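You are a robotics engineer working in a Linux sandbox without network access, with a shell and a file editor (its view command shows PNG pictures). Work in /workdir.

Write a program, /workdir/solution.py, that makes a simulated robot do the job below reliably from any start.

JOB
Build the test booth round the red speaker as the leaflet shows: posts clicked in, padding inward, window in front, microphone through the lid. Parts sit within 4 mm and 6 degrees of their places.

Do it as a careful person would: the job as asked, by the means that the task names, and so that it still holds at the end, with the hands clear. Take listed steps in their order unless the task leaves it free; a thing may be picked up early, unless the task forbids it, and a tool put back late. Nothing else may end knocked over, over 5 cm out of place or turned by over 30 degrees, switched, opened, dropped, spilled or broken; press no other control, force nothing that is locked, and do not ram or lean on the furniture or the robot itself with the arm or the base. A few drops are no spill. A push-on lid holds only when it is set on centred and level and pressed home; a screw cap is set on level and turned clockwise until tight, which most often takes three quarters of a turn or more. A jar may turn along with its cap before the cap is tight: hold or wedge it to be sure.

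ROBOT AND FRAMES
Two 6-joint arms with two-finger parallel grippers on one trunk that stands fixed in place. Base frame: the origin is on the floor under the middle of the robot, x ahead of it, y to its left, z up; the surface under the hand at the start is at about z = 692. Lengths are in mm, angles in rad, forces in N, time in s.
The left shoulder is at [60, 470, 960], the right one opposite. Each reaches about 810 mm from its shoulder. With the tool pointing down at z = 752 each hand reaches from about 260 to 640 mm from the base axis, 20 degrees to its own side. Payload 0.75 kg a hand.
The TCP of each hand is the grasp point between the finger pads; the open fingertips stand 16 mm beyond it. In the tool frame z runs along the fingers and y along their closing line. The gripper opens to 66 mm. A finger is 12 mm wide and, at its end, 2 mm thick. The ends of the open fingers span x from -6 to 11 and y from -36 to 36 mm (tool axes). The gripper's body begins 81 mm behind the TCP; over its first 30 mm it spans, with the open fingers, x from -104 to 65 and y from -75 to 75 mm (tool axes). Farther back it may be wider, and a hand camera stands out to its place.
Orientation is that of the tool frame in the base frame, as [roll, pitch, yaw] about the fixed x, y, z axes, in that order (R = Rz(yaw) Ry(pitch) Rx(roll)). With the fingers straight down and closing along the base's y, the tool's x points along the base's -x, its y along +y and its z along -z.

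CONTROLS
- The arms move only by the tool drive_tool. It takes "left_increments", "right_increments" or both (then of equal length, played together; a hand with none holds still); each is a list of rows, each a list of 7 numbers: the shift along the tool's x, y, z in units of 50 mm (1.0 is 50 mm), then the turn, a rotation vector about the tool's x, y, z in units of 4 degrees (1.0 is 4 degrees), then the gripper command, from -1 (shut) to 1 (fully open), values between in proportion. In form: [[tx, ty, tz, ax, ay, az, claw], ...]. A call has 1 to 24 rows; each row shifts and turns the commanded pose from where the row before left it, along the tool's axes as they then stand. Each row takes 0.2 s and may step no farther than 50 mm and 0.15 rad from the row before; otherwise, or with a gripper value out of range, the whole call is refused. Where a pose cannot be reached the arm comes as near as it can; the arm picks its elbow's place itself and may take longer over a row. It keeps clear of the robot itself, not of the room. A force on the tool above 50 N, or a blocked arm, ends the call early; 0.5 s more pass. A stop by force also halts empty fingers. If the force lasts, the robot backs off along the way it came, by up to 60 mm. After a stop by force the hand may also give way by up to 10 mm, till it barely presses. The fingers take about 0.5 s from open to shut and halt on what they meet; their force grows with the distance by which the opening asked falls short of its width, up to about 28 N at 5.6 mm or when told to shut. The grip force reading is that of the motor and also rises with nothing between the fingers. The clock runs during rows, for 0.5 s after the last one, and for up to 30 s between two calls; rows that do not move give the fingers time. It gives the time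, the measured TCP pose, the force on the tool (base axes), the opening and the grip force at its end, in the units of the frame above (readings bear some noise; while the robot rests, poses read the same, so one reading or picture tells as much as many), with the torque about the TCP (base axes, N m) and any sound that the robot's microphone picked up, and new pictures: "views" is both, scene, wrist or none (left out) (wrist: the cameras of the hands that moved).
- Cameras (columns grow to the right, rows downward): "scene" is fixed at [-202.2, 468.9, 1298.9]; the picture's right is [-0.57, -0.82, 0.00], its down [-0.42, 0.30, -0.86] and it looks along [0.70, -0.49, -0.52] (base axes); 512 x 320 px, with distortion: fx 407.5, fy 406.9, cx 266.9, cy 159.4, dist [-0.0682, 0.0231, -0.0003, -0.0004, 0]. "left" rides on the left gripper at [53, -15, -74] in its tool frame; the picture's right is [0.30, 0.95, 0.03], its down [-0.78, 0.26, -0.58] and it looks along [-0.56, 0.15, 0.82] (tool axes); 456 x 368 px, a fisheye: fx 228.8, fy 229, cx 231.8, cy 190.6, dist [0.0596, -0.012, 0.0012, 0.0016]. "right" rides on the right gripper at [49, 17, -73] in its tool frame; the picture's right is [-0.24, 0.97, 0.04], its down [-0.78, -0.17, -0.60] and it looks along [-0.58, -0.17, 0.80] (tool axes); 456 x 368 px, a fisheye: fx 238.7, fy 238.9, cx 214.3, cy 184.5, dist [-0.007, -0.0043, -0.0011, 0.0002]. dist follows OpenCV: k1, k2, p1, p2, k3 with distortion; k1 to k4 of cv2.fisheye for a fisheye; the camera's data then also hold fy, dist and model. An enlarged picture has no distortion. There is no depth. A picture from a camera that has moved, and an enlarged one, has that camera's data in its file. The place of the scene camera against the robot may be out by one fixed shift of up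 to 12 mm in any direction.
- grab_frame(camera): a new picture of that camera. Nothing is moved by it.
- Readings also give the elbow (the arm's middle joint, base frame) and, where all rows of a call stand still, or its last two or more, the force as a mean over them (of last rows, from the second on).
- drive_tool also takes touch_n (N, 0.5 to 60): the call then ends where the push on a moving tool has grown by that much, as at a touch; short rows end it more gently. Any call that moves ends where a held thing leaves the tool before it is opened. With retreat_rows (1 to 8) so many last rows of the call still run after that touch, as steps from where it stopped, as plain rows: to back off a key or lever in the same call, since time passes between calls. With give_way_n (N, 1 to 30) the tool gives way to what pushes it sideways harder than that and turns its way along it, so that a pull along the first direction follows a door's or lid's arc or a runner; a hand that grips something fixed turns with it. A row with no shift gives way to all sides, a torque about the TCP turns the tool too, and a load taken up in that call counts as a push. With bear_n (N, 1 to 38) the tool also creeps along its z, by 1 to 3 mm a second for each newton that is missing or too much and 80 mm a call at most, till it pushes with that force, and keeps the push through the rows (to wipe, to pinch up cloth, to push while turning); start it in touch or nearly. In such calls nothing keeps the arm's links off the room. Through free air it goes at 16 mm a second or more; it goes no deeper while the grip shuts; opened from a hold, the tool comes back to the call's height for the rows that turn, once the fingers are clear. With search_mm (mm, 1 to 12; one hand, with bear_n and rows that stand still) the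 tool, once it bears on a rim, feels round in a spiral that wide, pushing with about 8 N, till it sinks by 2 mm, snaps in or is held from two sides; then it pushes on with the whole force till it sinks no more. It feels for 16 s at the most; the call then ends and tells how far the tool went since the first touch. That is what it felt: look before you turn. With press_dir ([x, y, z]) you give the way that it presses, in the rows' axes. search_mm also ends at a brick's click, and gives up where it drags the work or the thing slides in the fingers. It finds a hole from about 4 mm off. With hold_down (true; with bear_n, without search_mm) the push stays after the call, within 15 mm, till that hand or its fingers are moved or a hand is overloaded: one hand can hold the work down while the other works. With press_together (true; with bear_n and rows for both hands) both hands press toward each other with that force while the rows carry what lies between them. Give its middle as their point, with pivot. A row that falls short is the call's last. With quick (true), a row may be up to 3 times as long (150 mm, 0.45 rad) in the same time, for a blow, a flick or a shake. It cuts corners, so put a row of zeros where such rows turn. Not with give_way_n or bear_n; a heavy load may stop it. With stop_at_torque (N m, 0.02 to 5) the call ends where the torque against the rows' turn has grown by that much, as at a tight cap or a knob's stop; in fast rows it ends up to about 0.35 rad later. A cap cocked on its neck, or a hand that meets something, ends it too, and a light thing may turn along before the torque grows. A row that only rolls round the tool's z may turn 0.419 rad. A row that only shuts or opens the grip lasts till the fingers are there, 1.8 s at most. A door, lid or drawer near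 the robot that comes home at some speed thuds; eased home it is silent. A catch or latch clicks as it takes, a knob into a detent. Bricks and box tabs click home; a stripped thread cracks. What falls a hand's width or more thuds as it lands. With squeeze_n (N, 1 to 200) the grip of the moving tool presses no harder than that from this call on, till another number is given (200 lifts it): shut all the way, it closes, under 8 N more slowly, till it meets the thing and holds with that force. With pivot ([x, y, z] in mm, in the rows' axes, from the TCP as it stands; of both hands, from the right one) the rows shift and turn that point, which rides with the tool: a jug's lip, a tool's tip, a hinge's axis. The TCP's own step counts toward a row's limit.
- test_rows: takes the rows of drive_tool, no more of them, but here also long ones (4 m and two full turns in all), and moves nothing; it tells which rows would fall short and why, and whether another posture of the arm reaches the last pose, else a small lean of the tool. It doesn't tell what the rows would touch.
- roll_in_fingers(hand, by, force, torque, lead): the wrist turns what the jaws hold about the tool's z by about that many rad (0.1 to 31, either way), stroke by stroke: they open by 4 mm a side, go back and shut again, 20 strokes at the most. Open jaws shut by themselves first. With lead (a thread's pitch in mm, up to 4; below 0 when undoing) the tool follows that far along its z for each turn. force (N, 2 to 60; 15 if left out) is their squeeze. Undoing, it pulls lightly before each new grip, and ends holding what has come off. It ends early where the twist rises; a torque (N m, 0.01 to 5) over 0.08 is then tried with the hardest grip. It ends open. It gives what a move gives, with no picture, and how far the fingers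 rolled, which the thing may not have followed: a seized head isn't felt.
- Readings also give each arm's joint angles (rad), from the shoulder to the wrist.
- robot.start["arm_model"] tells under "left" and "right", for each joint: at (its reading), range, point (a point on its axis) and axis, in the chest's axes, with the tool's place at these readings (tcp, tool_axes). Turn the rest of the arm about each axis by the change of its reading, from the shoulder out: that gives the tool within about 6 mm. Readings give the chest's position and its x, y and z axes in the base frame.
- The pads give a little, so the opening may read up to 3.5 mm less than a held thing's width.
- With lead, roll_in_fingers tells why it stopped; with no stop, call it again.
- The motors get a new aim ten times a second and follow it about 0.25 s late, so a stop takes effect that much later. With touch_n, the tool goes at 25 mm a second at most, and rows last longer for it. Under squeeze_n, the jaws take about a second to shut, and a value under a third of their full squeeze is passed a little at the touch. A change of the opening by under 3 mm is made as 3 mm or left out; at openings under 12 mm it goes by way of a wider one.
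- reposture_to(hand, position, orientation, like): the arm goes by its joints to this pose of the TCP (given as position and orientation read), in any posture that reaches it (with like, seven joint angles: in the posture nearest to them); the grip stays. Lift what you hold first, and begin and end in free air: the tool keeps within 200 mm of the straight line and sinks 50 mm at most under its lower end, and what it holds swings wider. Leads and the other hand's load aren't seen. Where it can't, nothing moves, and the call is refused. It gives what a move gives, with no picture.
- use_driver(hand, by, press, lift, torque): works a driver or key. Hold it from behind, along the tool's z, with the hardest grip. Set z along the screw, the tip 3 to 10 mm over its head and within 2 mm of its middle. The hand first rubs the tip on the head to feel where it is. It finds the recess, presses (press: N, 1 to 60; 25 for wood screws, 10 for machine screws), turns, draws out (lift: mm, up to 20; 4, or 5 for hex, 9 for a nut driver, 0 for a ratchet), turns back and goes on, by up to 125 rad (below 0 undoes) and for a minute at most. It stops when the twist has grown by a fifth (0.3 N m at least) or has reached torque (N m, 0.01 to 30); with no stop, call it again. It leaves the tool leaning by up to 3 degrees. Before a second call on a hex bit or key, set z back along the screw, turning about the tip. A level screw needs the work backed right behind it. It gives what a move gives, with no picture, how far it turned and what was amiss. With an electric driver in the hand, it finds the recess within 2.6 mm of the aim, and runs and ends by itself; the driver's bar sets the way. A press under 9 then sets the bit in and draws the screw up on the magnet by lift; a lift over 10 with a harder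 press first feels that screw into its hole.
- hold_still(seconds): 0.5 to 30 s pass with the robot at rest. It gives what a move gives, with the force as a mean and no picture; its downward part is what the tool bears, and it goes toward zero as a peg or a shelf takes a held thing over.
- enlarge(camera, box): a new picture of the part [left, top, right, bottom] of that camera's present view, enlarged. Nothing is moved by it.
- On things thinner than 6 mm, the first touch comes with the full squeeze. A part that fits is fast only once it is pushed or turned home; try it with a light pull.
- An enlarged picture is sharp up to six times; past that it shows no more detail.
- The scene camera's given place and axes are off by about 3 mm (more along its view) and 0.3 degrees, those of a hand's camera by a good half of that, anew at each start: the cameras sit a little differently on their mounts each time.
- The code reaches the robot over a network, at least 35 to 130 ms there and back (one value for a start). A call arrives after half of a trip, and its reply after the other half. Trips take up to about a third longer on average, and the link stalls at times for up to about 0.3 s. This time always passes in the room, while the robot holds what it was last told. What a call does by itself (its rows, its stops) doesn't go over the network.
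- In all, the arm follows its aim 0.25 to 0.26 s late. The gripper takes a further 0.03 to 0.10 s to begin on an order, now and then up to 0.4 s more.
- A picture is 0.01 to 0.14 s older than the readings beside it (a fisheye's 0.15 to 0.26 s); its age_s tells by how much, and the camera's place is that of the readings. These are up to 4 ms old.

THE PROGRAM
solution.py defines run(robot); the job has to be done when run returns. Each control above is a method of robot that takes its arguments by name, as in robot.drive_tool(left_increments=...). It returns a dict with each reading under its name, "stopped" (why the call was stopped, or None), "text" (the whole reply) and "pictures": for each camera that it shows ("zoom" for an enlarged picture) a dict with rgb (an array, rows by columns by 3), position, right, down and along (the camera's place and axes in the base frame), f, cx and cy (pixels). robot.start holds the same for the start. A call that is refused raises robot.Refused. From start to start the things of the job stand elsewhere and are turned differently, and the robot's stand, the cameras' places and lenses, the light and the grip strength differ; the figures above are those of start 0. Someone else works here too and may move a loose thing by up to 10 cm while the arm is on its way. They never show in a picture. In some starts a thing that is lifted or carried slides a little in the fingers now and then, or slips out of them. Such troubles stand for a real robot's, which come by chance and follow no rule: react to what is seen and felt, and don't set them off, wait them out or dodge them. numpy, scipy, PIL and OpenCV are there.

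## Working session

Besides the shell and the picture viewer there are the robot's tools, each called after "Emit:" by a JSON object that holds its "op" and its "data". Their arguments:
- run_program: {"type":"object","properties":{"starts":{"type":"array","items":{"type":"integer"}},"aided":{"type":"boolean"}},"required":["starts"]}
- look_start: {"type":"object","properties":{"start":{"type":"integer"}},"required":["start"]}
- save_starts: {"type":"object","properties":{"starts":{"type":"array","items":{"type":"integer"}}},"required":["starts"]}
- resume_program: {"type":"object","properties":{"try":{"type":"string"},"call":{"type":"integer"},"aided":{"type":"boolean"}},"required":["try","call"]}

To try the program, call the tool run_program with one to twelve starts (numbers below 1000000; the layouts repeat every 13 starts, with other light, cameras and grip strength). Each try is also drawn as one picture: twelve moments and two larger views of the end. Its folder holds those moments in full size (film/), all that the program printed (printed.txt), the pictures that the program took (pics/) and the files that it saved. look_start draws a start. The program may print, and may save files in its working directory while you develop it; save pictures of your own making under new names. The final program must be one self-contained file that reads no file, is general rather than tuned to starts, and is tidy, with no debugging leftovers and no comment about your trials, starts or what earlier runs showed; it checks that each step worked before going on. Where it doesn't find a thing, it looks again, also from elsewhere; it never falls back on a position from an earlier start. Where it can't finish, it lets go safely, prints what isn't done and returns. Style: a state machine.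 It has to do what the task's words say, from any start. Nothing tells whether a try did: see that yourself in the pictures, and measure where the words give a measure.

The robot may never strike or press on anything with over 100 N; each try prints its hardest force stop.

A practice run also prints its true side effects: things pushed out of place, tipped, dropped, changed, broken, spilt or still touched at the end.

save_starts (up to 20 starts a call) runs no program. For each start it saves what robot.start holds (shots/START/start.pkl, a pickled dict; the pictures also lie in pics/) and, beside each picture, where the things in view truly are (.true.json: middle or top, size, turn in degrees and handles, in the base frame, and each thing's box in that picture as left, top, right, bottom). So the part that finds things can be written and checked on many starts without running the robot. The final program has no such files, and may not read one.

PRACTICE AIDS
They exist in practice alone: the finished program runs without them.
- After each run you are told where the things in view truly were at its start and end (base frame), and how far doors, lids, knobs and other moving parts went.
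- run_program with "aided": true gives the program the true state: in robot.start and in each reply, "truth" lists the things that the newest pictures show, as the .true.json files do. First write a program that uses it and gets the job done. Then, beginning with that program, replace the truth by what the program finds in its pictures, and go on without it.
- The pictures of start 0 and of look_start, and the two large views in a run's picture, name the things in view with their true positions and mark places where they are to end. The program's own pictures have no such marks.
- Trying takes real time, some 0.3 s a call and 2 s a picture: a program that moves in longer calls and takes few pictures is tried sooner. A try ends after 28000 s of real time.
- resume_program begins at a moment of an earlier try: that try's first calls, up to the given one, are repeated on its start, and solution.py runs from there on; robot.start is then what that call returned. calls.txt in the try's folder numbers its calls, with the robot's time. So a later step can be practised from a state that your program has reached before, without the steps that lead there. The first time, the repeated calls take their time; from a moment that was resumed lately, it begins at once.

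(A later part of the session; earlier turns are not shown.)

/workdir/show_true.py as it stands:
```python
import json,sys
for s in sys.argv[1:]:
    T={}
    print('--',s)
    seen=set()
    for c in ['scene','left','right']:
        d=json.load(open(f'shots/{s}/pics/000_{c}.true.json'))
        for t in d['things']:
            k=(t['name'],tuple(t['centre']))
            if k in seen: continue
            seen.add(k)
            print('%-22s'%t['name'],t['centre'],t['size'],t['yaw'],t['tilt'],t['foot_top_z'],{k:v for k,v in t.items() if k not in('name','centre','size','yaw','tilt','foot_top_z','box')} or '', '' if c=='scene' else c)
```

View /workdir/v/a.png

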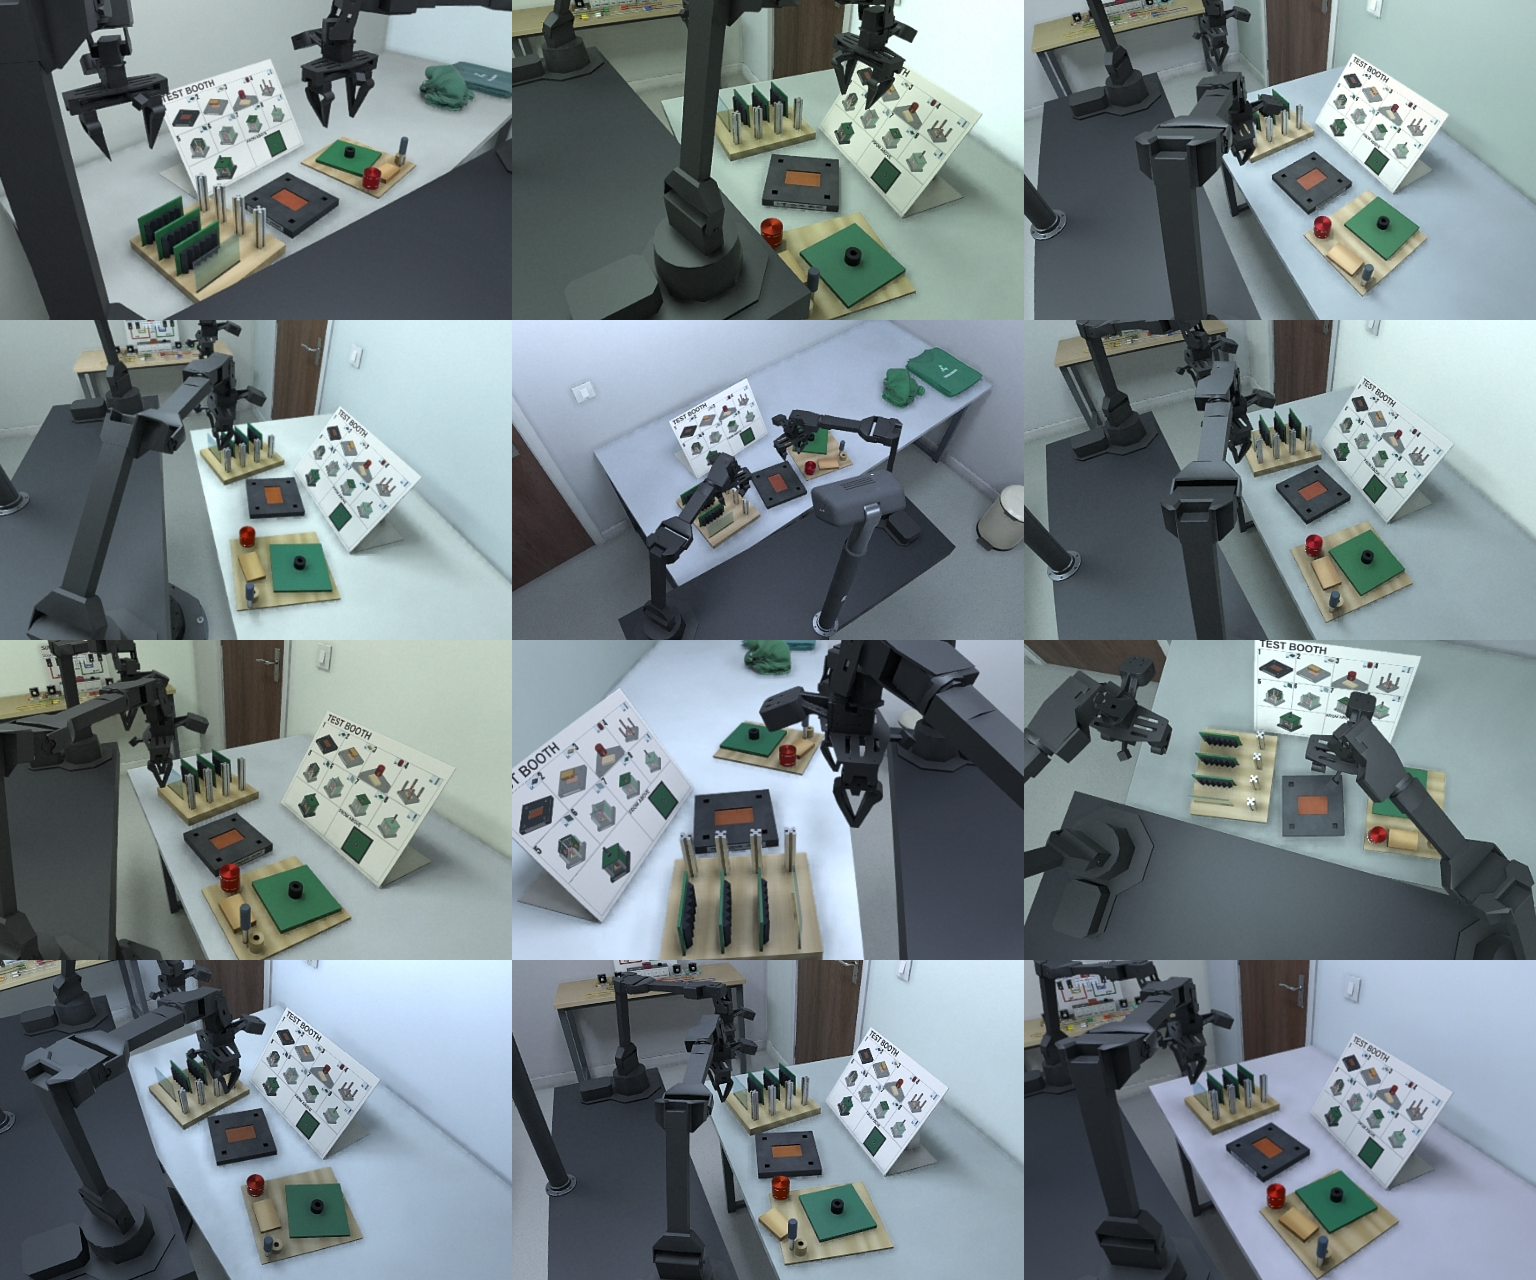

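```bash
cd /workdir; python3 show_true.py 5 6 7 8 9 10 11 12 | grep -v -e 'padded' ; python3 - <<'E'
import json
for s in range(20):
    print(s, open(f'/workdir/shots/{s}/pics/000_scene.json').read())
E
cat > solution.py <<'E'
import numpy as np, cv2
def run(robot):
    def z(name,cam,box):
        r=robot.enlarge(camera=cam,box=box)
        p=r['pictures']['zoom']
        print(name,{k:(v if k!='rgb' else v.shape) for k,v in p.items()}, r['text'][:300])
        cv2.imwrite(name+'.png',p['rgb'][:,:,::-1])
    z('leaf','scene',[275,60,460,250])
    z('leaf1','scene',[300,65,385,150])
    z('leaf2','scene',[365,100,455,185])
    z('leaf3','scene',[280,120,370,205])
    z('leaf4','scene',[335,155,425,245])
    z('base','scene',[180,165,280,245])
    z('rack','scene',[150,100,265,190])
    z('lid','scene',[195,210,355,320])
E
```

```text
-- 5
booth base             [523.0, -84.0, 789.0] [175.0, 175.0, 25.0] -177.0 0 [777.0, 801.0]  
sample block           [393.0, -340.0, 792.0] [83.0, 52.0, 15.0] -100.0 0 [784.0, 799.0]  
red speaker            [404.0, -264.0, 809.0] [46.0, 46.0, 49.0] -39.0 0 [784.0, 833.0]  
clear window           [457.0, 235.0, 832.0] [110.0, 5.0, 102.0] 81.0 0 [780.0, 883.0]  
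booth lid              [509.0, -366.0, 802.0] [148.0, 148.0, 36.0] 88.0 0 [784.0, 820.0]  
measuring microphone   [346.0, -428.0, 833.0] [20.0, 20.0, 98.0] -127.0 0 [784.0, 883.0]  
corner post            [438.0, 121.0, 849.0] [18.0, 18.0, 117.0] 81.0 0 [790.0, 907.0]  
corner post            [498.0, 111.0, 849.0] [18.0, 18.0, 117.0] 81.0 0 [790.0, 907.0]  
corner post            [558.0, 101.0, 849.0] [18.0, 18.0, 117.0] 81.0 0 [790.0, 907.0]  
corner post            [618.0, 91.0, 849.0] [18.0, 18.0, 117.0] 173.0 0 [790.0, 907.0]  
wall rack              [540.0, 174.0, 790.0] [222.0, 258.0, 27.0] -99.0 0 [777.0, 803.0]  
lid board              [464.0, -353.0, 795.0] [222.0, 258.0, 36.0] -98.0 0 [777.0, 813.0]  
-- 6
booth base             [467.0, -157.0, 820.0] [171.0, 171.0, 26.0] 18.0 0 [807.0, 833.0]  
sample block           [431.0, -391.0, 823.0] [81.0, 50.0, 16.0] 100.0 0 [815.0, 831.0]  
red speaker            [437.0, -310.0, 841.0] [45.0, 45.0, 51.0] -27.0 0 [815.0, 867.0]  
clear window           [365.0, 113.0, 865.0] [107.0, 4.0, 107.0] 110.0 0 [811.0, 918.0]  
booth lid              [565.0, -381.0, 834.0] [144.0, 144.0, 38.0] -173.0 0 [815.0, 853.0]  
measuring microphone   [430.0, -458.0, 867.0] [20.0, 20.0, 103.0] -68.0 0 [815.0, 918.0]  
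corner post            [403.0, 8.0, 882.0] [18.0, 18.0, 123.0] 20.0 0 [821.0, 944.0]  
corner post            [458.0, 28.0, 882.0] [18.0, 18.0, 123.0] 110.0 0 [821.0, 944.0]  
corner post            [514.0, 48.0, 882.0] [18.0, 18.0, 123.0] 110.0 0 [821.0, 944.0]  
corner post            [570.0, 68.0, 882.0] [18.0, 18.0, 123.0] 110.0 0 [821.0, 944.0]  
wall rack              [464.0, 101.0, 821.0] [216.0, 252.0, 28.0] -70.0 0 [807.0, 835.0]  
lid board              [515.0, -380.0, 826.0] [216.0, 252.0, 38.0] -80.0 0 [807.0, 845.0]  
-- 7
booth base             [561.0, -121.0, 801.0] [191.0, 191.0, 25.0] -162.0 0 [788.0, 814.0]  
sample block           [448.0, -473.0, 804.0] [91.0, 56.0, 15.0] -114.0 0 [796.0, 812.0]  
red speaker            [473.0, -394.0, 821.0] [50.0, 50.0, 50.0] -87.0 0 [796.0, 846.0]  
clear window           [373.0, 150.0, 844.0] [120.0, 5.0, 104.0] 104.0 0 [792.0, 897.0]  
booth lid              [597.0, -509.0, 814.0] [161.0, 161.0, 37.0] -102.0 0 [796.0, 833.0]  
measuring microphone   [441.0, -545.0, 846.0] [22.0, 22.0, 101.0] -54.0 0 [796.0, 897.0]  
corner post            [403.0, 28.0, 862.0] [20.0, 20.0, 120.0] -75.0 0 [802.0, 922.0]  
corner post            [468.0, 44.0, 862.0] [20.0, 20.0, 120.0] -170.0 0 [802.0, 922.0]  
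corner post            [532.0, 60.0, 862.0] [20.0, 20.0, 120.0] -169.0 0 [802.0, 922.0]  
corner post            [596.0, 76.0, 862.0] [20.0, 20.0, 120.0] 104.0 0 [802.0, 922.0]  
wall rack              [483.0, 125.0, 802.0] [241.0, 282.0, 27.0] -76.0 0 [788.0, 815.0]  
-- 8
booth base             [323.0, 27.0, 701.0] [169.0, 169.0, 23.0] 106.0 0 [690.0, 712.0]  
sample block           [297.0, -234.0, 704.0] [80.0, 50.0, 14.0] 98.0 0 [697.0, 711.0]  
red speaker            [287.0, -159.0, 719.0] [44.0, 44.0, 46.0] -108.0 0 [697.0, 742.0]  
clear window           [254.0, 291.0, 740.0] [106.0, 4.0, 95.0] 99.0 0 [693.0, 788.0]  
booth lid              [426.0, -200.0, 713.0] [143.0, 143.0, 33.0] 7.0 0 [697.0, 730.0]  
measuring microphone   [330.0, -313.0, 742.0] [20.0, 20.0, 91.0] 7.0 0 [697.0, 788.0]  
corner post            [271.0, 181.0, 756.0] [18.0, 18.0, 109.0] -169.0 0 [702.0, 810.0]  
corner post            [329.0, 190.0, 756.0] [18.0, 18.0, 109.0] 98.0 0 [702.0, 810.0]  
corner post            [387.0, 199.0, 756.0] [18.0, 18.0, 109.0] 99.0 0 [702.0, 810.0]  
corner post            [445.0, 208.0, 756.0] [18.0, 18.0, 109.0] -177.0 0 [702.0, 810.0]  
test booth leaflet     [611.0, 66.0, 810.0] [394.0, 181.0, 240.0] -82.0 0 [690.0, 930.0]  
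wall rack              [348.0, 261.0, 702.0] [214.0, 249.0, 25.0] -81.0 0 [690.0, 714.0]  
lid board              [381.0, -227.0, 706.0] [214.0, 249.0, 33.0] -82.0 0 [690.0, 723.0]  
-- 9
booth base             [428.0, -227.0, 730.0] [176.0, 176.0, 22.0] 170.0 0 [719.0, 741.0]  
sample block           [385.0, -501.0, 733.0] [84.0, 52.0, 14.0] -97.0 0 [726.0, 739.0]  
red speaker            [392.0, -418.0, 748.0] [46.0, 46.0, 45.0] -160.0 0 [726.0, 770.0]  
clear window           [272.0, 34.0, 769.0] [111.0, 5.0, 93.0] 105.0 0 [722.0, 815.0]  
booth lid              [510.0, -537.0, 742.0] [149.0, 149.0, 33.0] -22.0 0 [726.0, 758.0]  
measuring microphone   [345.0, -594.0, 770.0] [20.0, 20.0, 89.0] 153.0 0 [726.0, 815.0]  
corner post            [302.0, -78.0, 784.0] [19.0, 19.0, 106.0] 105.0 0 [731.0, 837.0]  
corner post            [361.0, -62.0, 784.0] [19.0, 19.0, 106.0] 105.0 0 [731.0, 837.0]  
corner post            [421.0, -46.0, 784.0] [19.0, 19.0, 106.0] -163.0 0 [731.0, 837.0]  
corner post            [480.0, -30.0, 784.0] [19.0, 19.0, 106.0] 21.0 0 [731.0, 837.0]  
wall rack              [374.0, 13.0, 731.0] [223.0, 260.0, 24.0] -75.0 0 [719.0, 743.0]  
test booth leaflet     [674.0, -184.0, 840.0] [410.0, 188.0, 242.0] -82.0 0 [719.0, 960.0]  
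lid board              [471.0, -520.0, 735.0] [223.0, 260.0, 33.0] -99.0 0 [719.0, 751.0]  
-- 10
booth base             [473.0, -73.0, 797.0] [194.0, 194.0, 27.0] 162.0 0 [783.0, 810.0]  
sample block           [332.0, -332.0, 800.0] [92.0, 57.0, 17.0] 108.0 0 [791.0, 808.0]  
red speaker            [384.0, -230.0, 818.0] [51.0, 51.0, 54.0] -66.0 0 [791.0, 845.0]  
clear window           [426.0, 252.0, 843.0] [122.0, 5.0, 112.0] 95.0 0 [787.0, 899.0]  
booth lid              [501.0, -351.0, 811.0] [164.0, 164.0, 39.0] 174.0 0 [792.0, 831.0]  
measuring microphone   [337.0, -414.0, 845.0] [22.0, 22.0, 107.0] -97.0 0 [792.0, 899.0]  
corner post            [438.0, 124.0, 862.0] [20.0, 20.0, 128.0] 95.0 0 [798.0, 926.0]  
corner post            [505.0, 131.0, 862.0] [20.0, 20.0, 128.0] 95.0 0 [798.0, 926.0]  
corner post            [572.0, 137.0, 862.0] [20.0, 20.0, 128.0] 99.0 0 [798.0, 926.0]  
corner post            [639.0, 143.0, 862.0] [20.0, 20.0, 128.0] -84.0 0 [798.0, 926.0]  
wall rack              [533.0, 210.0, 798.0] [245.0, 286.0, 29.0] -85.0 0 [783.0, 812.0]  
-- 11
booth base             [482.0, -227.0, 783.0] [173.0, 173.0, 24.0] -84.0 0 [771.0, 795.0]  
sample block           [393.0, -487.0, 785.0] [82.0, 51.0, 15.0] 100.0 0 [778.0, 793.0]  
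red speaker            [389.0, -402.0, 802.0] [45.0, 45.0, 48.0] -38.0 0 [778.0, 826.0]  
clear window           [424.0, 91.0, 824.0] [109.0, 5.0, 99.0] 90.0 0 [774.0, 874.0]  
booth lid              [514.0, -480.0, 795.0] [146.0, 146.0, 35.0] 85.0 0 [778.0, 813.0]  
measuring microphone   [365.0, -594.0, 826.0] [20.0, 20.0, 96.0] 105.0 0 [778.0, 874.0]  
corner post            [423.0, -23.0, 841.0] [18.0, 18.0, 114.0] 96.0 0 [784.0, 898.0]  
corner post            [483.0, -23.0, 841.0] [18.0, 18.0, 114.0] -97.0 0 [784.0, 898.0]  
corner post            [543.0, -23.0, 841.0] [18.0, 18.0, 114.0] 90.0 0 [784.0, 898.0]  
corner post            [603.0, -23.0, 841.0] [18.0, 18.0, 114.0] 90.0 0 [784.0, 898.0]  
wall rack              [515.0, 45.0, 784.0] [218.0, 254.0, 26.0] -90.0 0 [771.0, 796.0]  
-- 12
booth base             [523.0, -202.0, 785.0] [190.0, 190.0, 24.0] 88.0 0 [773.0, 797.0]  
sample block           [373.0, -534.0, 788.0] [90.0, 56.0, 15.0] -83.0 0 [780.0, 795.0]  
red speaker            [348.0, -442.0, 804.0] [50.0, 50.0, 48.0] 166.0 0 [780.0, 828.0]  
clear window           [399.0, 140.0, 826.0] [120.0, 5.0, 99.0] 88.0 0 [777.0, 876.0]  
booth lid              [516.0, -529.0, 798.0] [161.0, 161.0, 35.0] 177.0 0 [780.0, 815.0]  
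measuring microphone   [358.0, -624.0, 828.0] [22.0, 22.0, 95.0] 103.0 0 [780.0, 875.0]  
corner post            [395.0, 15.0, 843.0] [20.0, 20.0, 114.0] 88.0 0 [786.0, 899.0]  
corner post            [461.0, 13.0, 843.0] [20.0, 20.0, 114.0] 88.0 0 [786.0, 899.0]  
corner post            [527.0, 11.0, 843.0] [20.0, 20.0, 114.0] -177.0 0 [786.0, 899.0]  
corner post            [593.0, 9.0, 843.0] [20.0, 20.0, 114.0] 84.0 0 [786.0, 899.0]  
wall rack              [497.0, 87.0, 786.0] [240.0, 280.0, 26.0] -92.0 0 [773.0, 799.0]  
0 {"position": [-202.2, 468.9, 1298.9], "right": [-0.5732, -0.8194, 0.0], "down": [-0.4248, 0.2971, -0.8552], "along": [0.7007, -0.4902, -0.5184], "f": 407.5, "cx": 266.9, "cy": 159.4, "fy": 406.9, "dist": [-0.0682, 0.0231, -0.0003, -0.0004, 0], "model": "radial", "age_s": 0.085}
1 {"position": [-83.4, -860.5, 1354.3], "right": [0.8246, -0.5657, 0.0], "down": [-0.3371, -0.4914, -0.803], "along": [0.4543, 0.6622, -0.596], "f": 403.5, "cx": 258.2, "cy": 155.8, "fy": 403.4, "dist": [-0.0844, 0.0291, 0.0013, -0.0014, 0], "model": "radial", "age_s": 0.032}
2 {"position": [127.5, -649.5, 1488.3], "right": [0.8948, -0.4465, 0.0], "down": [-0.3122, -0.6256, -0.715], "along": [0.3192, 0.6398, -0.6991], "f": 338.7, "cx": 263.5, "cy": 161.1, "fy": 338.5, "dist": [-0.1101, 0.0092, -0.0008, -0.0016, 0], "model": "radial", "age_s": 0.025}
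3 {"position": [245.1, -701.8, 1383.0], "right": [0.974, -0.2266, 0.0], "down": [-0.1433, -0.6161, -0.7745], "along": [0.1755, 0.7543, -0.6326], "f": 313.8, "cx": 245.6, "cy": 163.0, "fy": 314.3, "dist": [-0.0519, 0.0381, 0.0013, -0.0005, 0], "model": "radial", "age_s": 0.039}
4 {"position": [-461.2, 407.4, 2234.6], "right": [-0.5257, -0.8507, 0.0], "down": [-0.6755, 0.4174, -0.6079], "along": [0.5171, -0.3195, -0.7941], "f": 407.5, "cx": 251.7, "cy": 154.9, "fy": 407.5, "dist": [-0.0708, 0.0161, -0.0005, 0.0021, 0], "model": "radial", "age_s": 0.104}
5 {"position": [101.7, -632.2, 1553.2], "right": [0.8592, -0.5116, 0.0], "down": [-0.3672, -0.6168, -0.6962], "along": [0.3562, 0.5982, -0.7178], "f": 312.6, "cx": 261.9, "cy": 159.1, "fy": 312.8, "dist": [-0.0781, -0.0017, 0.001, 0.0014, 0], "model": "radial", "age_s": 0.127}
6 {"position": [303.0, -863.9, 1404.9], "right": [0.96, -0.2802, 0.0], "down": [-0.1522, -0.5216, -0.8395], "along": [0.2352, 0.8059, -0.5434], "f": 351.2, "cx": 245.7, "cy": 163.6, "fy": 350.5, "dist": [-0.0818, 0.034, 0.0031, -0.0002, 0], "model": "radial", "age_s": 0.079}
7 {"position": [321.5, 613.5, 1451.8], "right": [-0.9872, -0.1598, 0.0], "down": [-0.0987, 0.6097, -0.7865], "along": [0.1257, -0.7764, -0.6176], "f": 414.3, "cx": 269.6, "cy": 162.6, "fy": 415.6, "dist": [-0.1067, 0.0279, 0.0018, -0.0002, 0], "model": "radial", "age_s": 0.103}
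8 {"position": [117.0, 54.0, 1700.1], "right": [0.2664, -0.9639, 0.0], "down": [-0.949, -0.2623, -0.1748], "along": [0.1685, 0.0466, -0.9846], "f": 365.7, "cx": 260.1, "cy": 168.6, "fy": 366.4, "dist": [-0.0416, 0.0137, 0.0014, 0.0001, 0], "model": "radial", "age_s": 0.02}
9 {"position": [184.6, -896.8, 1565.4], "right": [0.915, -0.4034, 0.0], "down": [-0.3033, -0.6881, -0.6592], "along": [0.2659, 0.6032, -0.752], "f": 364.4, "cx": 255.1, "cy": 167.5, "fy": 362.6, "dist": [-0.0856, 0.0252, -0.002, -0.0012, 0], "model": "radial", "age_s": 0.042}
10 {"position": [50.5, -989.7, 1658.5], "right": [0.9255, -0.3787, 0.0], "down": [-0.2253, -0.5507, -0.8037], "along": [0.3043, 0.7439, -0.595], "f": 415.7, "cx": 259.2, "cy": 165.4, "fy": 416.2, "dist": [-0.1123, 0.0142, -0.002, 0.0004, 0], "model": "radial", "age_s": 0.017}
11 {"position": [56.5, -874.4, 1433.0], "right": [0.8231, -0.5679, 0.0], "down": [-0.3385, -0.4906, -0.803], "along": [0.456, 0.6609, -0.596], "f": 348.3, "cx": 250.9, "cy": 168.2, "fy": 348.4, "dist": [-0.1187, 0.0411, 0.0012, -0.0022, 0], "model": "radial", "age_s": 0.034}
12 {"position": [247.7, -70.6, 1835.8], "right": [-0.0902, -0.9959, 0.0], "down": [-0.9827, 0.089, -0.1624], "along": [0.1617, -0.0146, -0.9867], "f": 345.3, "cx": 259.4, "cy": 155.7, "fy": 345.6, "dist": [-0.0746, 0.0056, -0.001, -0.0004, 0], "model": "radial", "age_s": 0.04}
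13 {"position": [185.3, -733.4, 1383.0], "right": [0.9347, -0.3554, 0.0], "down": [-0.2235, -0.5878, -0.7775], "along": [0.2763, 0.7267, -0.6289], "f": 327.9, "cx": 261.3, "cy": 163.5, "fy": 327.2, "dist": [-0.0527, 0.0091, -0.0, -0.0005, 0], "model": "radial", "age_s": 0.044}
14 {"position": [308.0, 498.9, 1310.7], "right": [-0.9845, -0.1753, 0.0], "down": [-0.1039, 0.5833, -0.8056], "along": [0.1412, -0.7931, -0.5925], "f": 403.5, "cx": 260.8, "cy": 155.5, "fy": 405.3, "dist": [-0.0576, 0.0054, -0.0005, -0.0014, 0], "model": "radial", "age_s": 0.053}
15 {"position": [153.9, -716.0, 1426.2], "right": [0.9195, -0.3932, 0.0], "down": [-0.253, -0.5917, -0.7654], "along": [0.301, 0.7038, -0.6435], "f": 339.4, "cx": 254.9, "cy": 151.7, "fy": 339.5, "dist": [-0.0793, 0.0153, 0.0006, -0.0002, 0], "model": "radial", "age_s": 0.04}
16 {"position": [207.6, -580.2, 1516.9], "right": [0.9528, -0.3037, 0.0], "down": [-0.2299, -0.7211, -0.6535], "along": [0.1985, 0.6227, -0.7569], "f": 317.4, "cx": 256.8, "cy": 155.7, "fy": 316.8, "dist": [-0.1007, 0.0114, -0.0, 0.0003, 0], "model": "radial", "age_s": 0.024}
17 {"position": [83.0, -967.8, 1388.7], "right": [0.8592, -0.5116, 0.0], "down": [-0.2775, -0.466, -0.8401], "along": [0.4298, 0.7219, -0.5424], "f": 412.3, "cx": 250.9, "cy": 162.9, "fy": 413.2, "dist": [-0.116, 0.0026, 0.0007, -0.0001, 0], "model": "radial", "age_s": 0.079}
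18 {"position": [-326.7, 1396.8, 2291.1], "right": [-0.8719, -0.4896, 0.0], "down": [-0.3159, 0.5625, -0.7641], "along": [0.3741, -0.6662, -0.6451], "f": 411.6, "cx": 255.7, "cy": 164.9, "fy": 411.2, "dist": [-0.1165, 0.0331, -0.0001, -0.0004, 0], "model": "radial", "age_s": 0.105}
19 {"position": [233.3, -791.3, 1490.9], "right": [0.9441, -0.3296, 0.0], "down": [-0.2077, -0.595, -0.7764], "along": [0.2559, 0.733, -0.6302], "f": 332.8, "cx": 248.7, "cy": 169.6, "fy": 333.3, "dist": [-0.068, 0.0232, -0.0016, 0.0006, 0], "model": "radial", "age_s": 0.114}
```

Emit:
{"op": "run_program", "data": {"starts": [6]}}

```text
start 6: the program ran to its end; ended at 1 s after 8 calls; force stops 0; side effects: none; picture: runs/002_start6/film.png
truly, at the start (base frame, mm): booth base middle [467.0, -157.0, 820.0], turned 18.0 degrees; sample block middle [431.0, -391.0, 823.0], turned 100.0 degrees; red speaker middle [437.0, -310.0, 841.0], turned -27.0 degrees; clear window middle [365.0, 113.0, 865.0], turned 110.0 degrees; padded wall middle [414.0, 131.0, 864.0], turned -70.0 degrees; padded wall middle [470.0, 151.0, 864.0], turned -70.0 degrees; padded wall middle [526.0, 171.0, 864.0], turned -70.0 degrees; booth lid middle [565.0, -381.0, 834.0], turned -173.0 degrees; measuring microphone middle [430.0, -458.0, 867.0], turned -68.0 degrees; corner post middle [403.0, 8.0, 882.0], turned 20.0 degrees; corner post middle [458.0, 28.0, 882.0], turned 110.0 degrees; corner post middle [514.0, 48.0, 882.0], turned 110.0 degrees; corner post middle [570.0, 68.0, 882.0], turned 110.0 degrees; wall rack middle [464.0, 101.0, 821.0], turned -70.0 degrees; lid board middle [515.0, -380.0, 826.0], turned -80.0 degrees
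truly, at the end (base frame, mm): booth base middle [467.0, -157.0, 820.0], turned 18.0 degrees; sample block middle [431.0, -391.0, 823.0], turned 100.0 degrees; red speaker middle [437.0, -310.0, 841.0], turned -27.0 degrees; clear window middle [365.0, 113.0, 865.0], turned 110.0 degrees; padded wall middle [414.0, 131.0, 864.0], turned -70.0 degrees; padded wall middle [470.0, 151.0, 864.0], turned -70.0 degrees; padded wall middle [526.0, 171.0, 864.0], turned -70.0 degrees; booth lid middle [565.0, -381.0, 834.0], turned -173.0 degrees; measuring microphone middle [430.0, -458.0, 867.0], turned -68.0 degrees; corner post middle [403.0, 8.0, 882.0], turned 20.0 degrees; corner post middle [458.0, 28.0, 882.0], turned 110.0 degrees; corner post middle [514.0, 48.0, 882.0], turned 110.0 degrees; corner post middle [570.0, 68.0, 882.0], turned 110.0 degrees; wall rack middle [464.0, 101.0, 821.0], turned -70.0 degrees; lid board middle [515.0, -380.0, 826.0], turned -80.0 degrees
leaf {'position': array([ 303. , -863.9, 1404.9]), 'right': array([ 0.96  , -0.2802,  0.    ]), 'down': array([-0.1522, -0.5216, -0.8395]), 'along': array([ 0.2352,  0.8059, -0.5434]), 'f': 571.3, 'cx': 51.6, 'cy': 175.7, 'age_s': 0.063, 'rgb': (320, 512, 3)} 1.63 times; it has an f, cx and cy of its own
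leaf1 {'position': array([ 303. , -863.9, 1404.9]), 'right': array([ 0.96  , -0.2802,  0.    ]), 'down': array([-0.1522, -0.5216, -0.8395]), 'along': array([ 0.2352,  0.8059, -0.5434]), 'f': 1286.6, 'cx': -104.2, 'cy': 370.1, 'age_s': 0.056, 'rgb': (320, 512, 3)} 3.66 times; it has an f, cx and cy of its own
leaf2 {'position': array([ 303. , -863.9, 1404.9]), 'right': array([ 0.96  , -0.2802,  0.    ]), 'down': array([-0.1522, -0.5216, -0.8395]), 'along': array([ 0.2352,  0.8059, -0.5434]), 'f': 1281.4, 'cx': -357.1, 'cy': 241.1, 'age_s': 0.05, 'rgb': (320, 512, 3)} 3.65 times; it has an f, cx and cy of its own
leaf3 {'position': array([ 303. , -863.9, 1404.9]), 'right': array([ 0.96  , -0.2802,  0.    ]), 'down': array([-0.1522, -0.5216, -0.8395]), 'along': array([ 0.2352,  0.8059, -0.5434]), 'f': 1305.1, 'cx': -41.7, 'cy': 164.7, 'age_s': 0.044, 'rgb': (320, 512, 3)} 3.72 times; it has an f, cx and cy of its own
leaf4 {'position': array([ 303. , -863.9, 1404.9]), 'right': array([ 0.96  , -0.2802,  0.    ]), 'down': array([-0.1522, -0.5216, -0.8395]), 'along': array([ 0.2352,  0.8059, -0.5434]), 'f': 1219.9, 'cx': -218.6, 'cy': 31.6, 'age_s': 0.037, 'rgb': (320, 512, 3)} 3.47 times; it has an f, cx and cy of its own
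base {'position': array([ 303. , -863.9, 1404.9]), 'right': array([ 0.96  , -0.2802,  0.    ]), 'down': array([-0.1522, -0.5216, -0.8395]), 'along': array([ 0.2352,  0.8059, -0.5434]), 'f': 1394.0, 'cx': 318.6, 'cy': -5.4, 'age_s': 0.051, 'rgb': (320, 512, 3)} 3.97 times; it has an f, cx and cy of its own
rack {'position': array([ 303. , -863.9, 1404.9]), 'right': array([ 0.96  , -0.2802,  0.    ]), 'down': array([-0.1522, -0.5216, -0.8395]), 'along': array([ 0.2352,  0.8059, -0.5434]), 'f': 1235.4, 'cx': 391.7, 'cy': 226.5, 'age_s': 0.045, 'rgb': (320, 512, 3)} 3.52 times; it has an f, cx and cy of its own
lid {'position': array([ 303. , -863.9, 1404.9]), 'right': array([ 0.96  , -0.2802,  0.    ]), 'down': array([-0.1522, -0.5216, -0.8395]), 'along': array([ 0.2352,  0.8059, -0.5434]), 'f': 996.0, 'cx': 170.8, 'cy': -132.1, 'age_s': 0.038, 'rgb': (320, 512, 3)} 2.84 times; it has an f, cx and cy of its own
```

```bash
cd /workdir; ls -R runs/002_start6 | head -50; cat > tile.py <<'E'
import sys,cv2,numpy as np
def tile(fs,out,cols=3,scale=1.0,label=True):
    ims=[cv2.imread(f) if isinstance(f,str) else f for f in fs]
    if scale!=1: ims=[cv2.resize(i,None,fx=scale,fy=scale,interpolation=cv2.INTER_CUBIC if scale>1 else cv2.INTER_AREA) for i in ims]
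    h=max(i.shape[0] for i in ims); w=max(i.shape[1] for i in ims)
    rows=(len(ims)+cols-1)//cols
    o=np.zeros((rows*h,cols*w,3),np.uint8)
    for k,i in enumerate(ims):
        o[k//cols*h:k//cols*h+i.shape[0],k%cols*w:k%cols*w+i.shape[1]]=i
        if label and isinstance(fs[k],str):
            cv2.putText(o,fs[k].split('/')[-1][:-4],(k%cols*w+3,k//cols*h+12),0,0.42,(0,255,255),1)
    cv2.imwrite(out,o)
if __name__=='__main__':
    tile(sys.argv[4:],sys.argv[1],int(sys.argv[2]),float(sys.argv[3]))
E
cd runs/002_start6; python3 ../../tile.py ../../v/a.png 2 1.7 leaf1.png leaf2.png leaf3.png leaf4.png;  python3 ../../tile.py ../../v/b.png 2 1.5 leaf.png base.png rack.png lid.png
```

```text
runs/002_start6:
base.png
calls.txt
film
film.png
leaf.png
leaf1.png
leaf2.png
leaf3.png
leaf4.png
lid.png
pics
printed.txt
rack.png
solution.py

runs/002_start6/film:
00_0s.png
01_0s.png
02_0s.png
03_0s.png
04_0s.png
05_0s.png
06_1s.png
07_1s.png
08_1s.png
09_1s.png
10_1s.png
11_1s.png

runs/002_start6/pics:
000_left.json
000_left.png
000_right.json
000_right.png
000_scene.json
000_scene.png
001_zoom.json
001_zoom.png
002_zoom.json
002_zoom.png
003_zoom.json
003_zoom.png
004_zoom.json
004_zoom.png
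005_zoom.json
005_zoom.png
006_zoom.json
006_zoom.png
007_zoom.json
```

View /workdir/v/a.png

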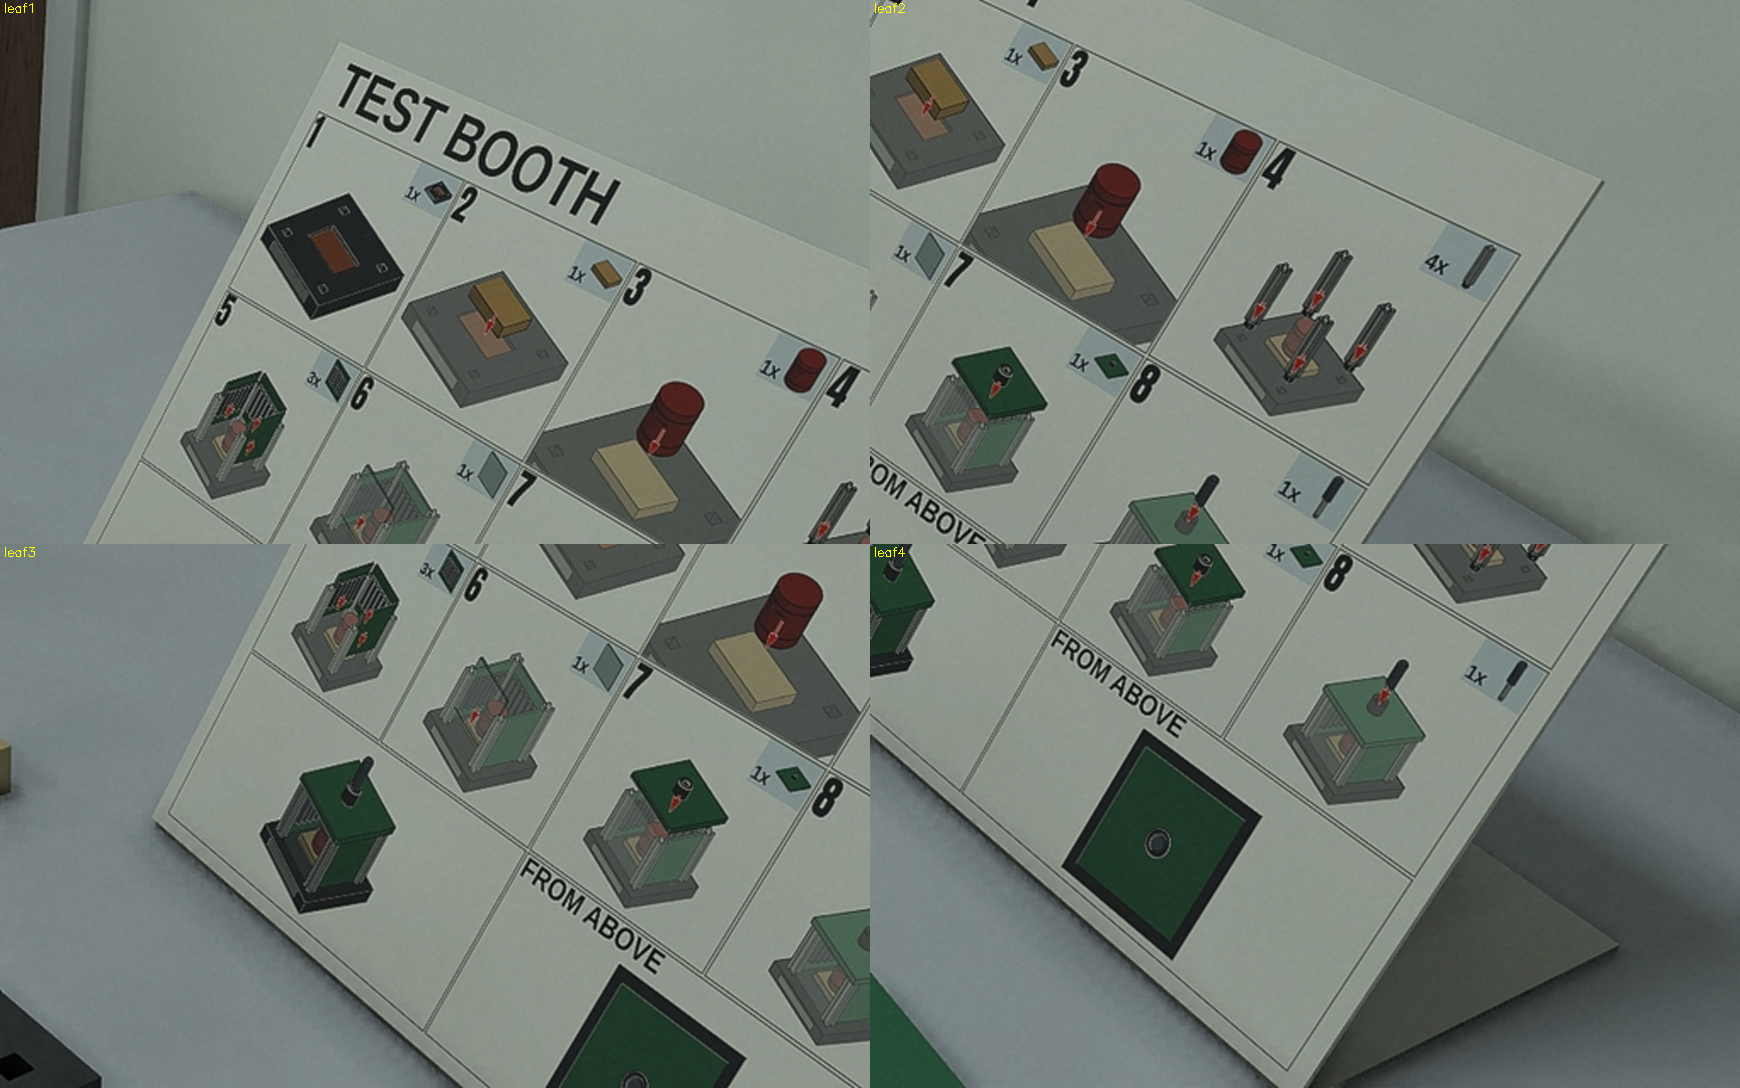

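View /workdir/v/b.png

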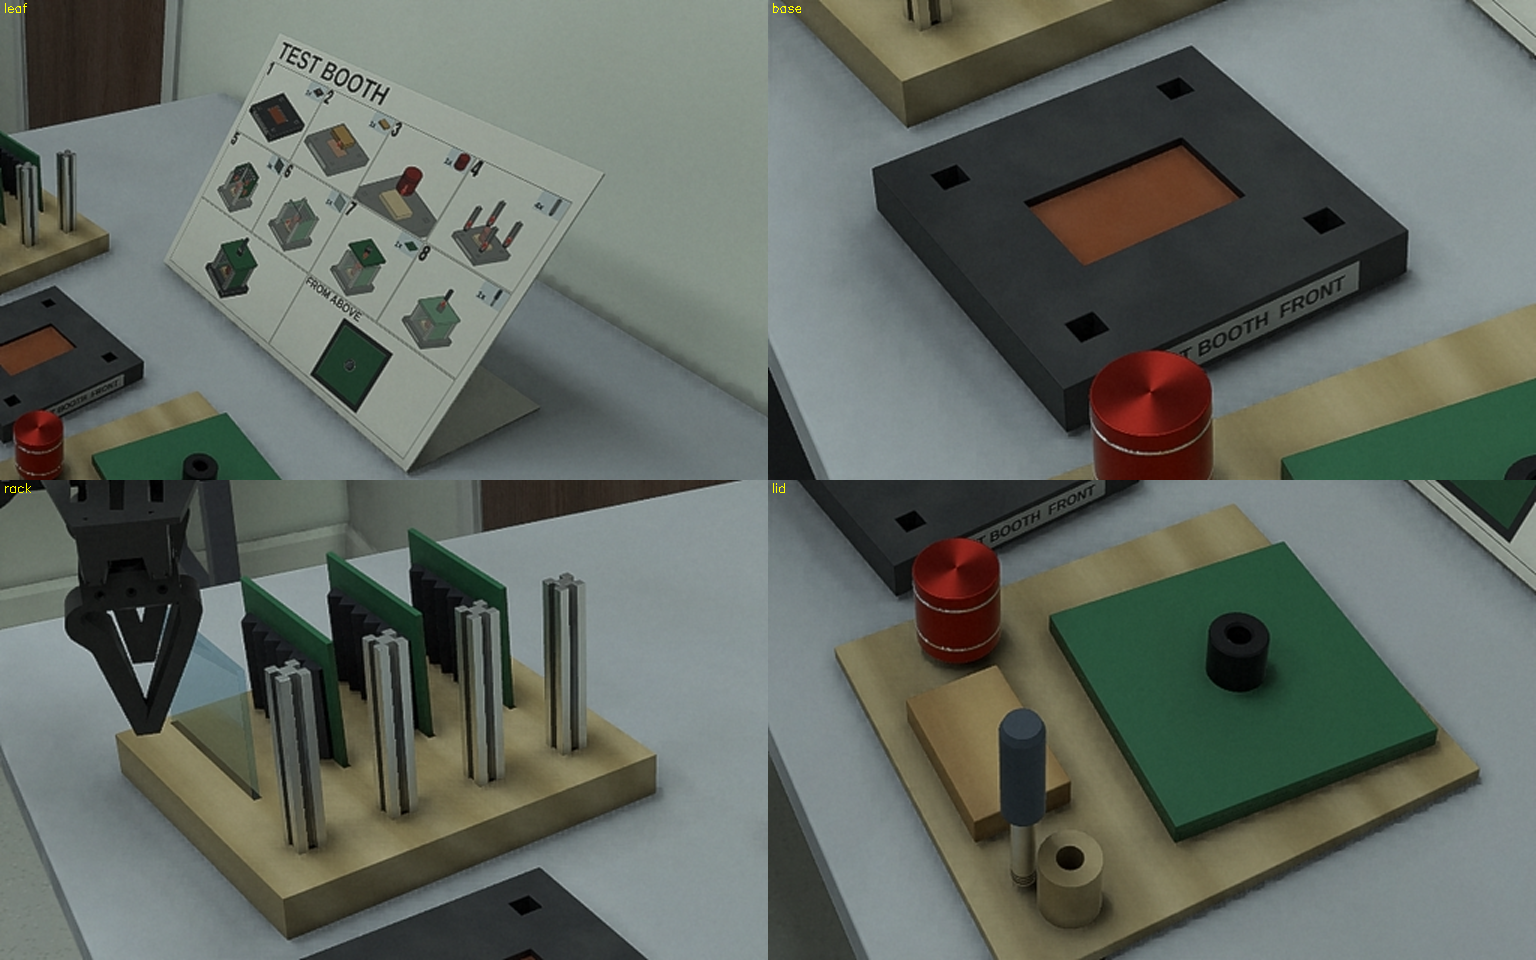

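View /workdir/runs/002_start6/film.png

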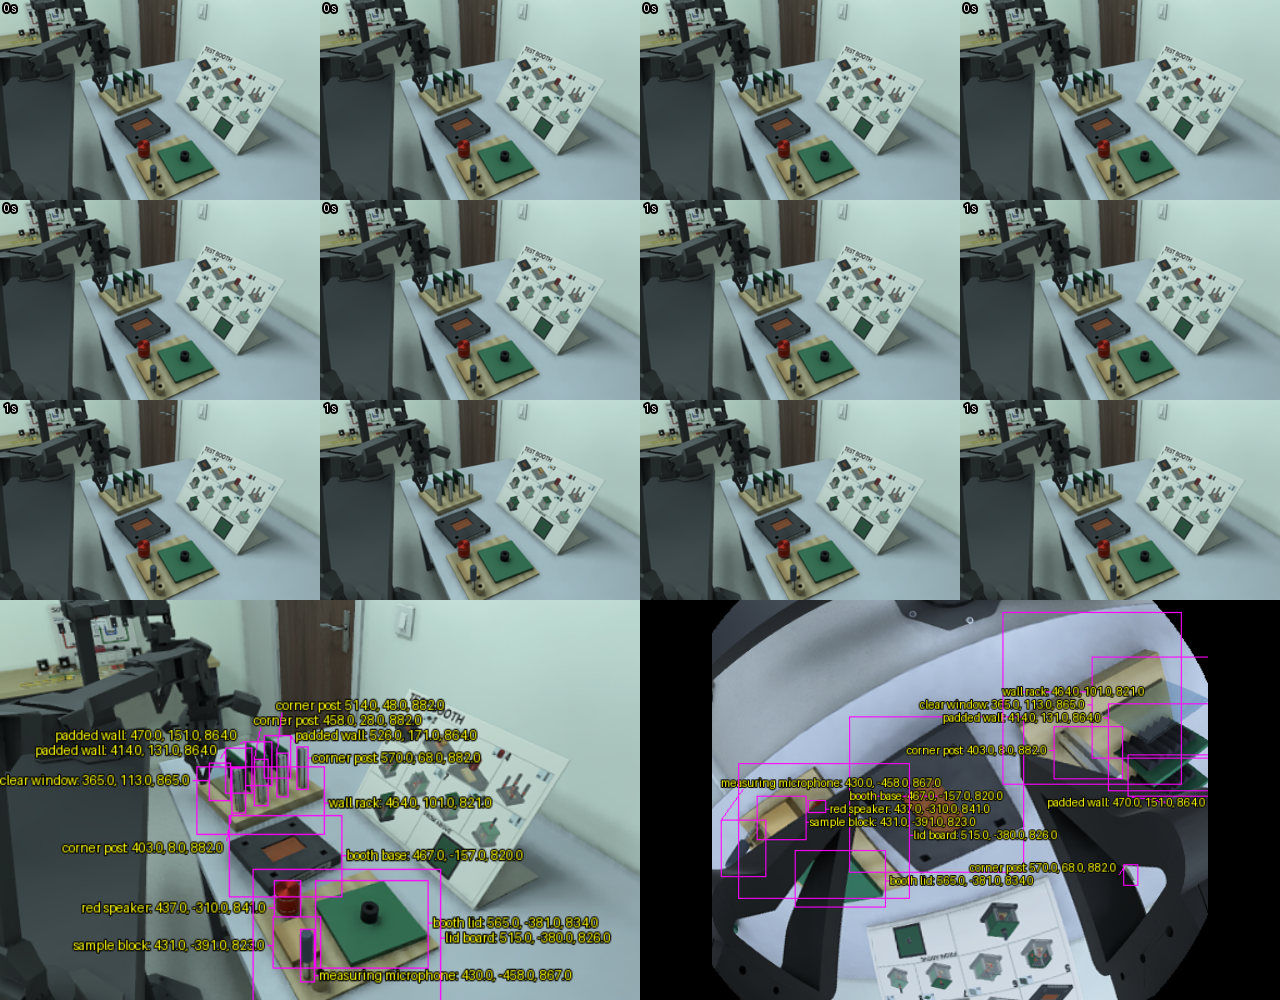

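```bash
cd /workdir; cat > solution.py <<'E'
import numpy as np, cv2, time
from scipy.spatial.transform import Rotation as Ro
def run(robot):
    def d(rows,show=False,**k):
        t=time.time()
        r=robot.drive_tool(right_increments=rows,**k)
        print(np.round(np.sum(rows,0)[:6]*[50,50,50,4,4,4],2),r['time'],r['right_position'],np.round(np.degrees(r['right_orientation']),2),r['right_force'],r['stopped'],round(time.time()-t,2))
        if show: print(r['text'], r.keys())
        return r
    Z=[0,0,0,0,0,0,1]
    d([Z],True); d([Z])
    d([[-1,0,0,0,0,0,1]]*2); d([Z]); d([[0,-1,0,0,0,0,1]]*1); d([[0,0,1,0,0,0,1]]*3); d([Z]*5)
    for ax in range(3):
        for sg in (1,-1):
            for i in range(8):
                row=list(Z); row[ax]=sg*0.02
                d([row])
    for ax in range(3,6):
        for sg in (1,-1):
            for i in range(4):
                row=list(Z); row[ax]=sg*0.25
                d([row])
    t=time.time()
    r=robot.grab_frame(camera='right'); print(time.time()-t, r['text'])
    t=time.time()
    r=robot.enlarge(camera='right',box=[100,0,328,184]); print(time.time()-t, r['text'],{k:(v if k!='rgb' else v.shape) for k,v in r['pictures']['zoom'].items()})
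    r=robot.enlarge(camera='right',box=[0,0,456,368]); print(time.time()-t, r['text'],{k:(v if k!='rgb' else v.shape) for k,v in r['pictures']['zoom'].items()})
    r=robot.enlarge(camera='right',box=[300,0,376,61]); print(time.time()-t, r['text'],{k:(v if k!='rgb' else v.shape) for k,v in r['pictures']['zoom'].items()})
    r=robot.test_rows(right_increments=[[-4,0,0,0,0,0,1],[-4,0,0,0,0,0,1]]); print(r)
    t=time.time(); a=np.random.rand(1000,1000); 
    for i in range(10): a@a
    print('cpu',time.time()-t)
    d([Z])
E
```

```text
(no output)
```

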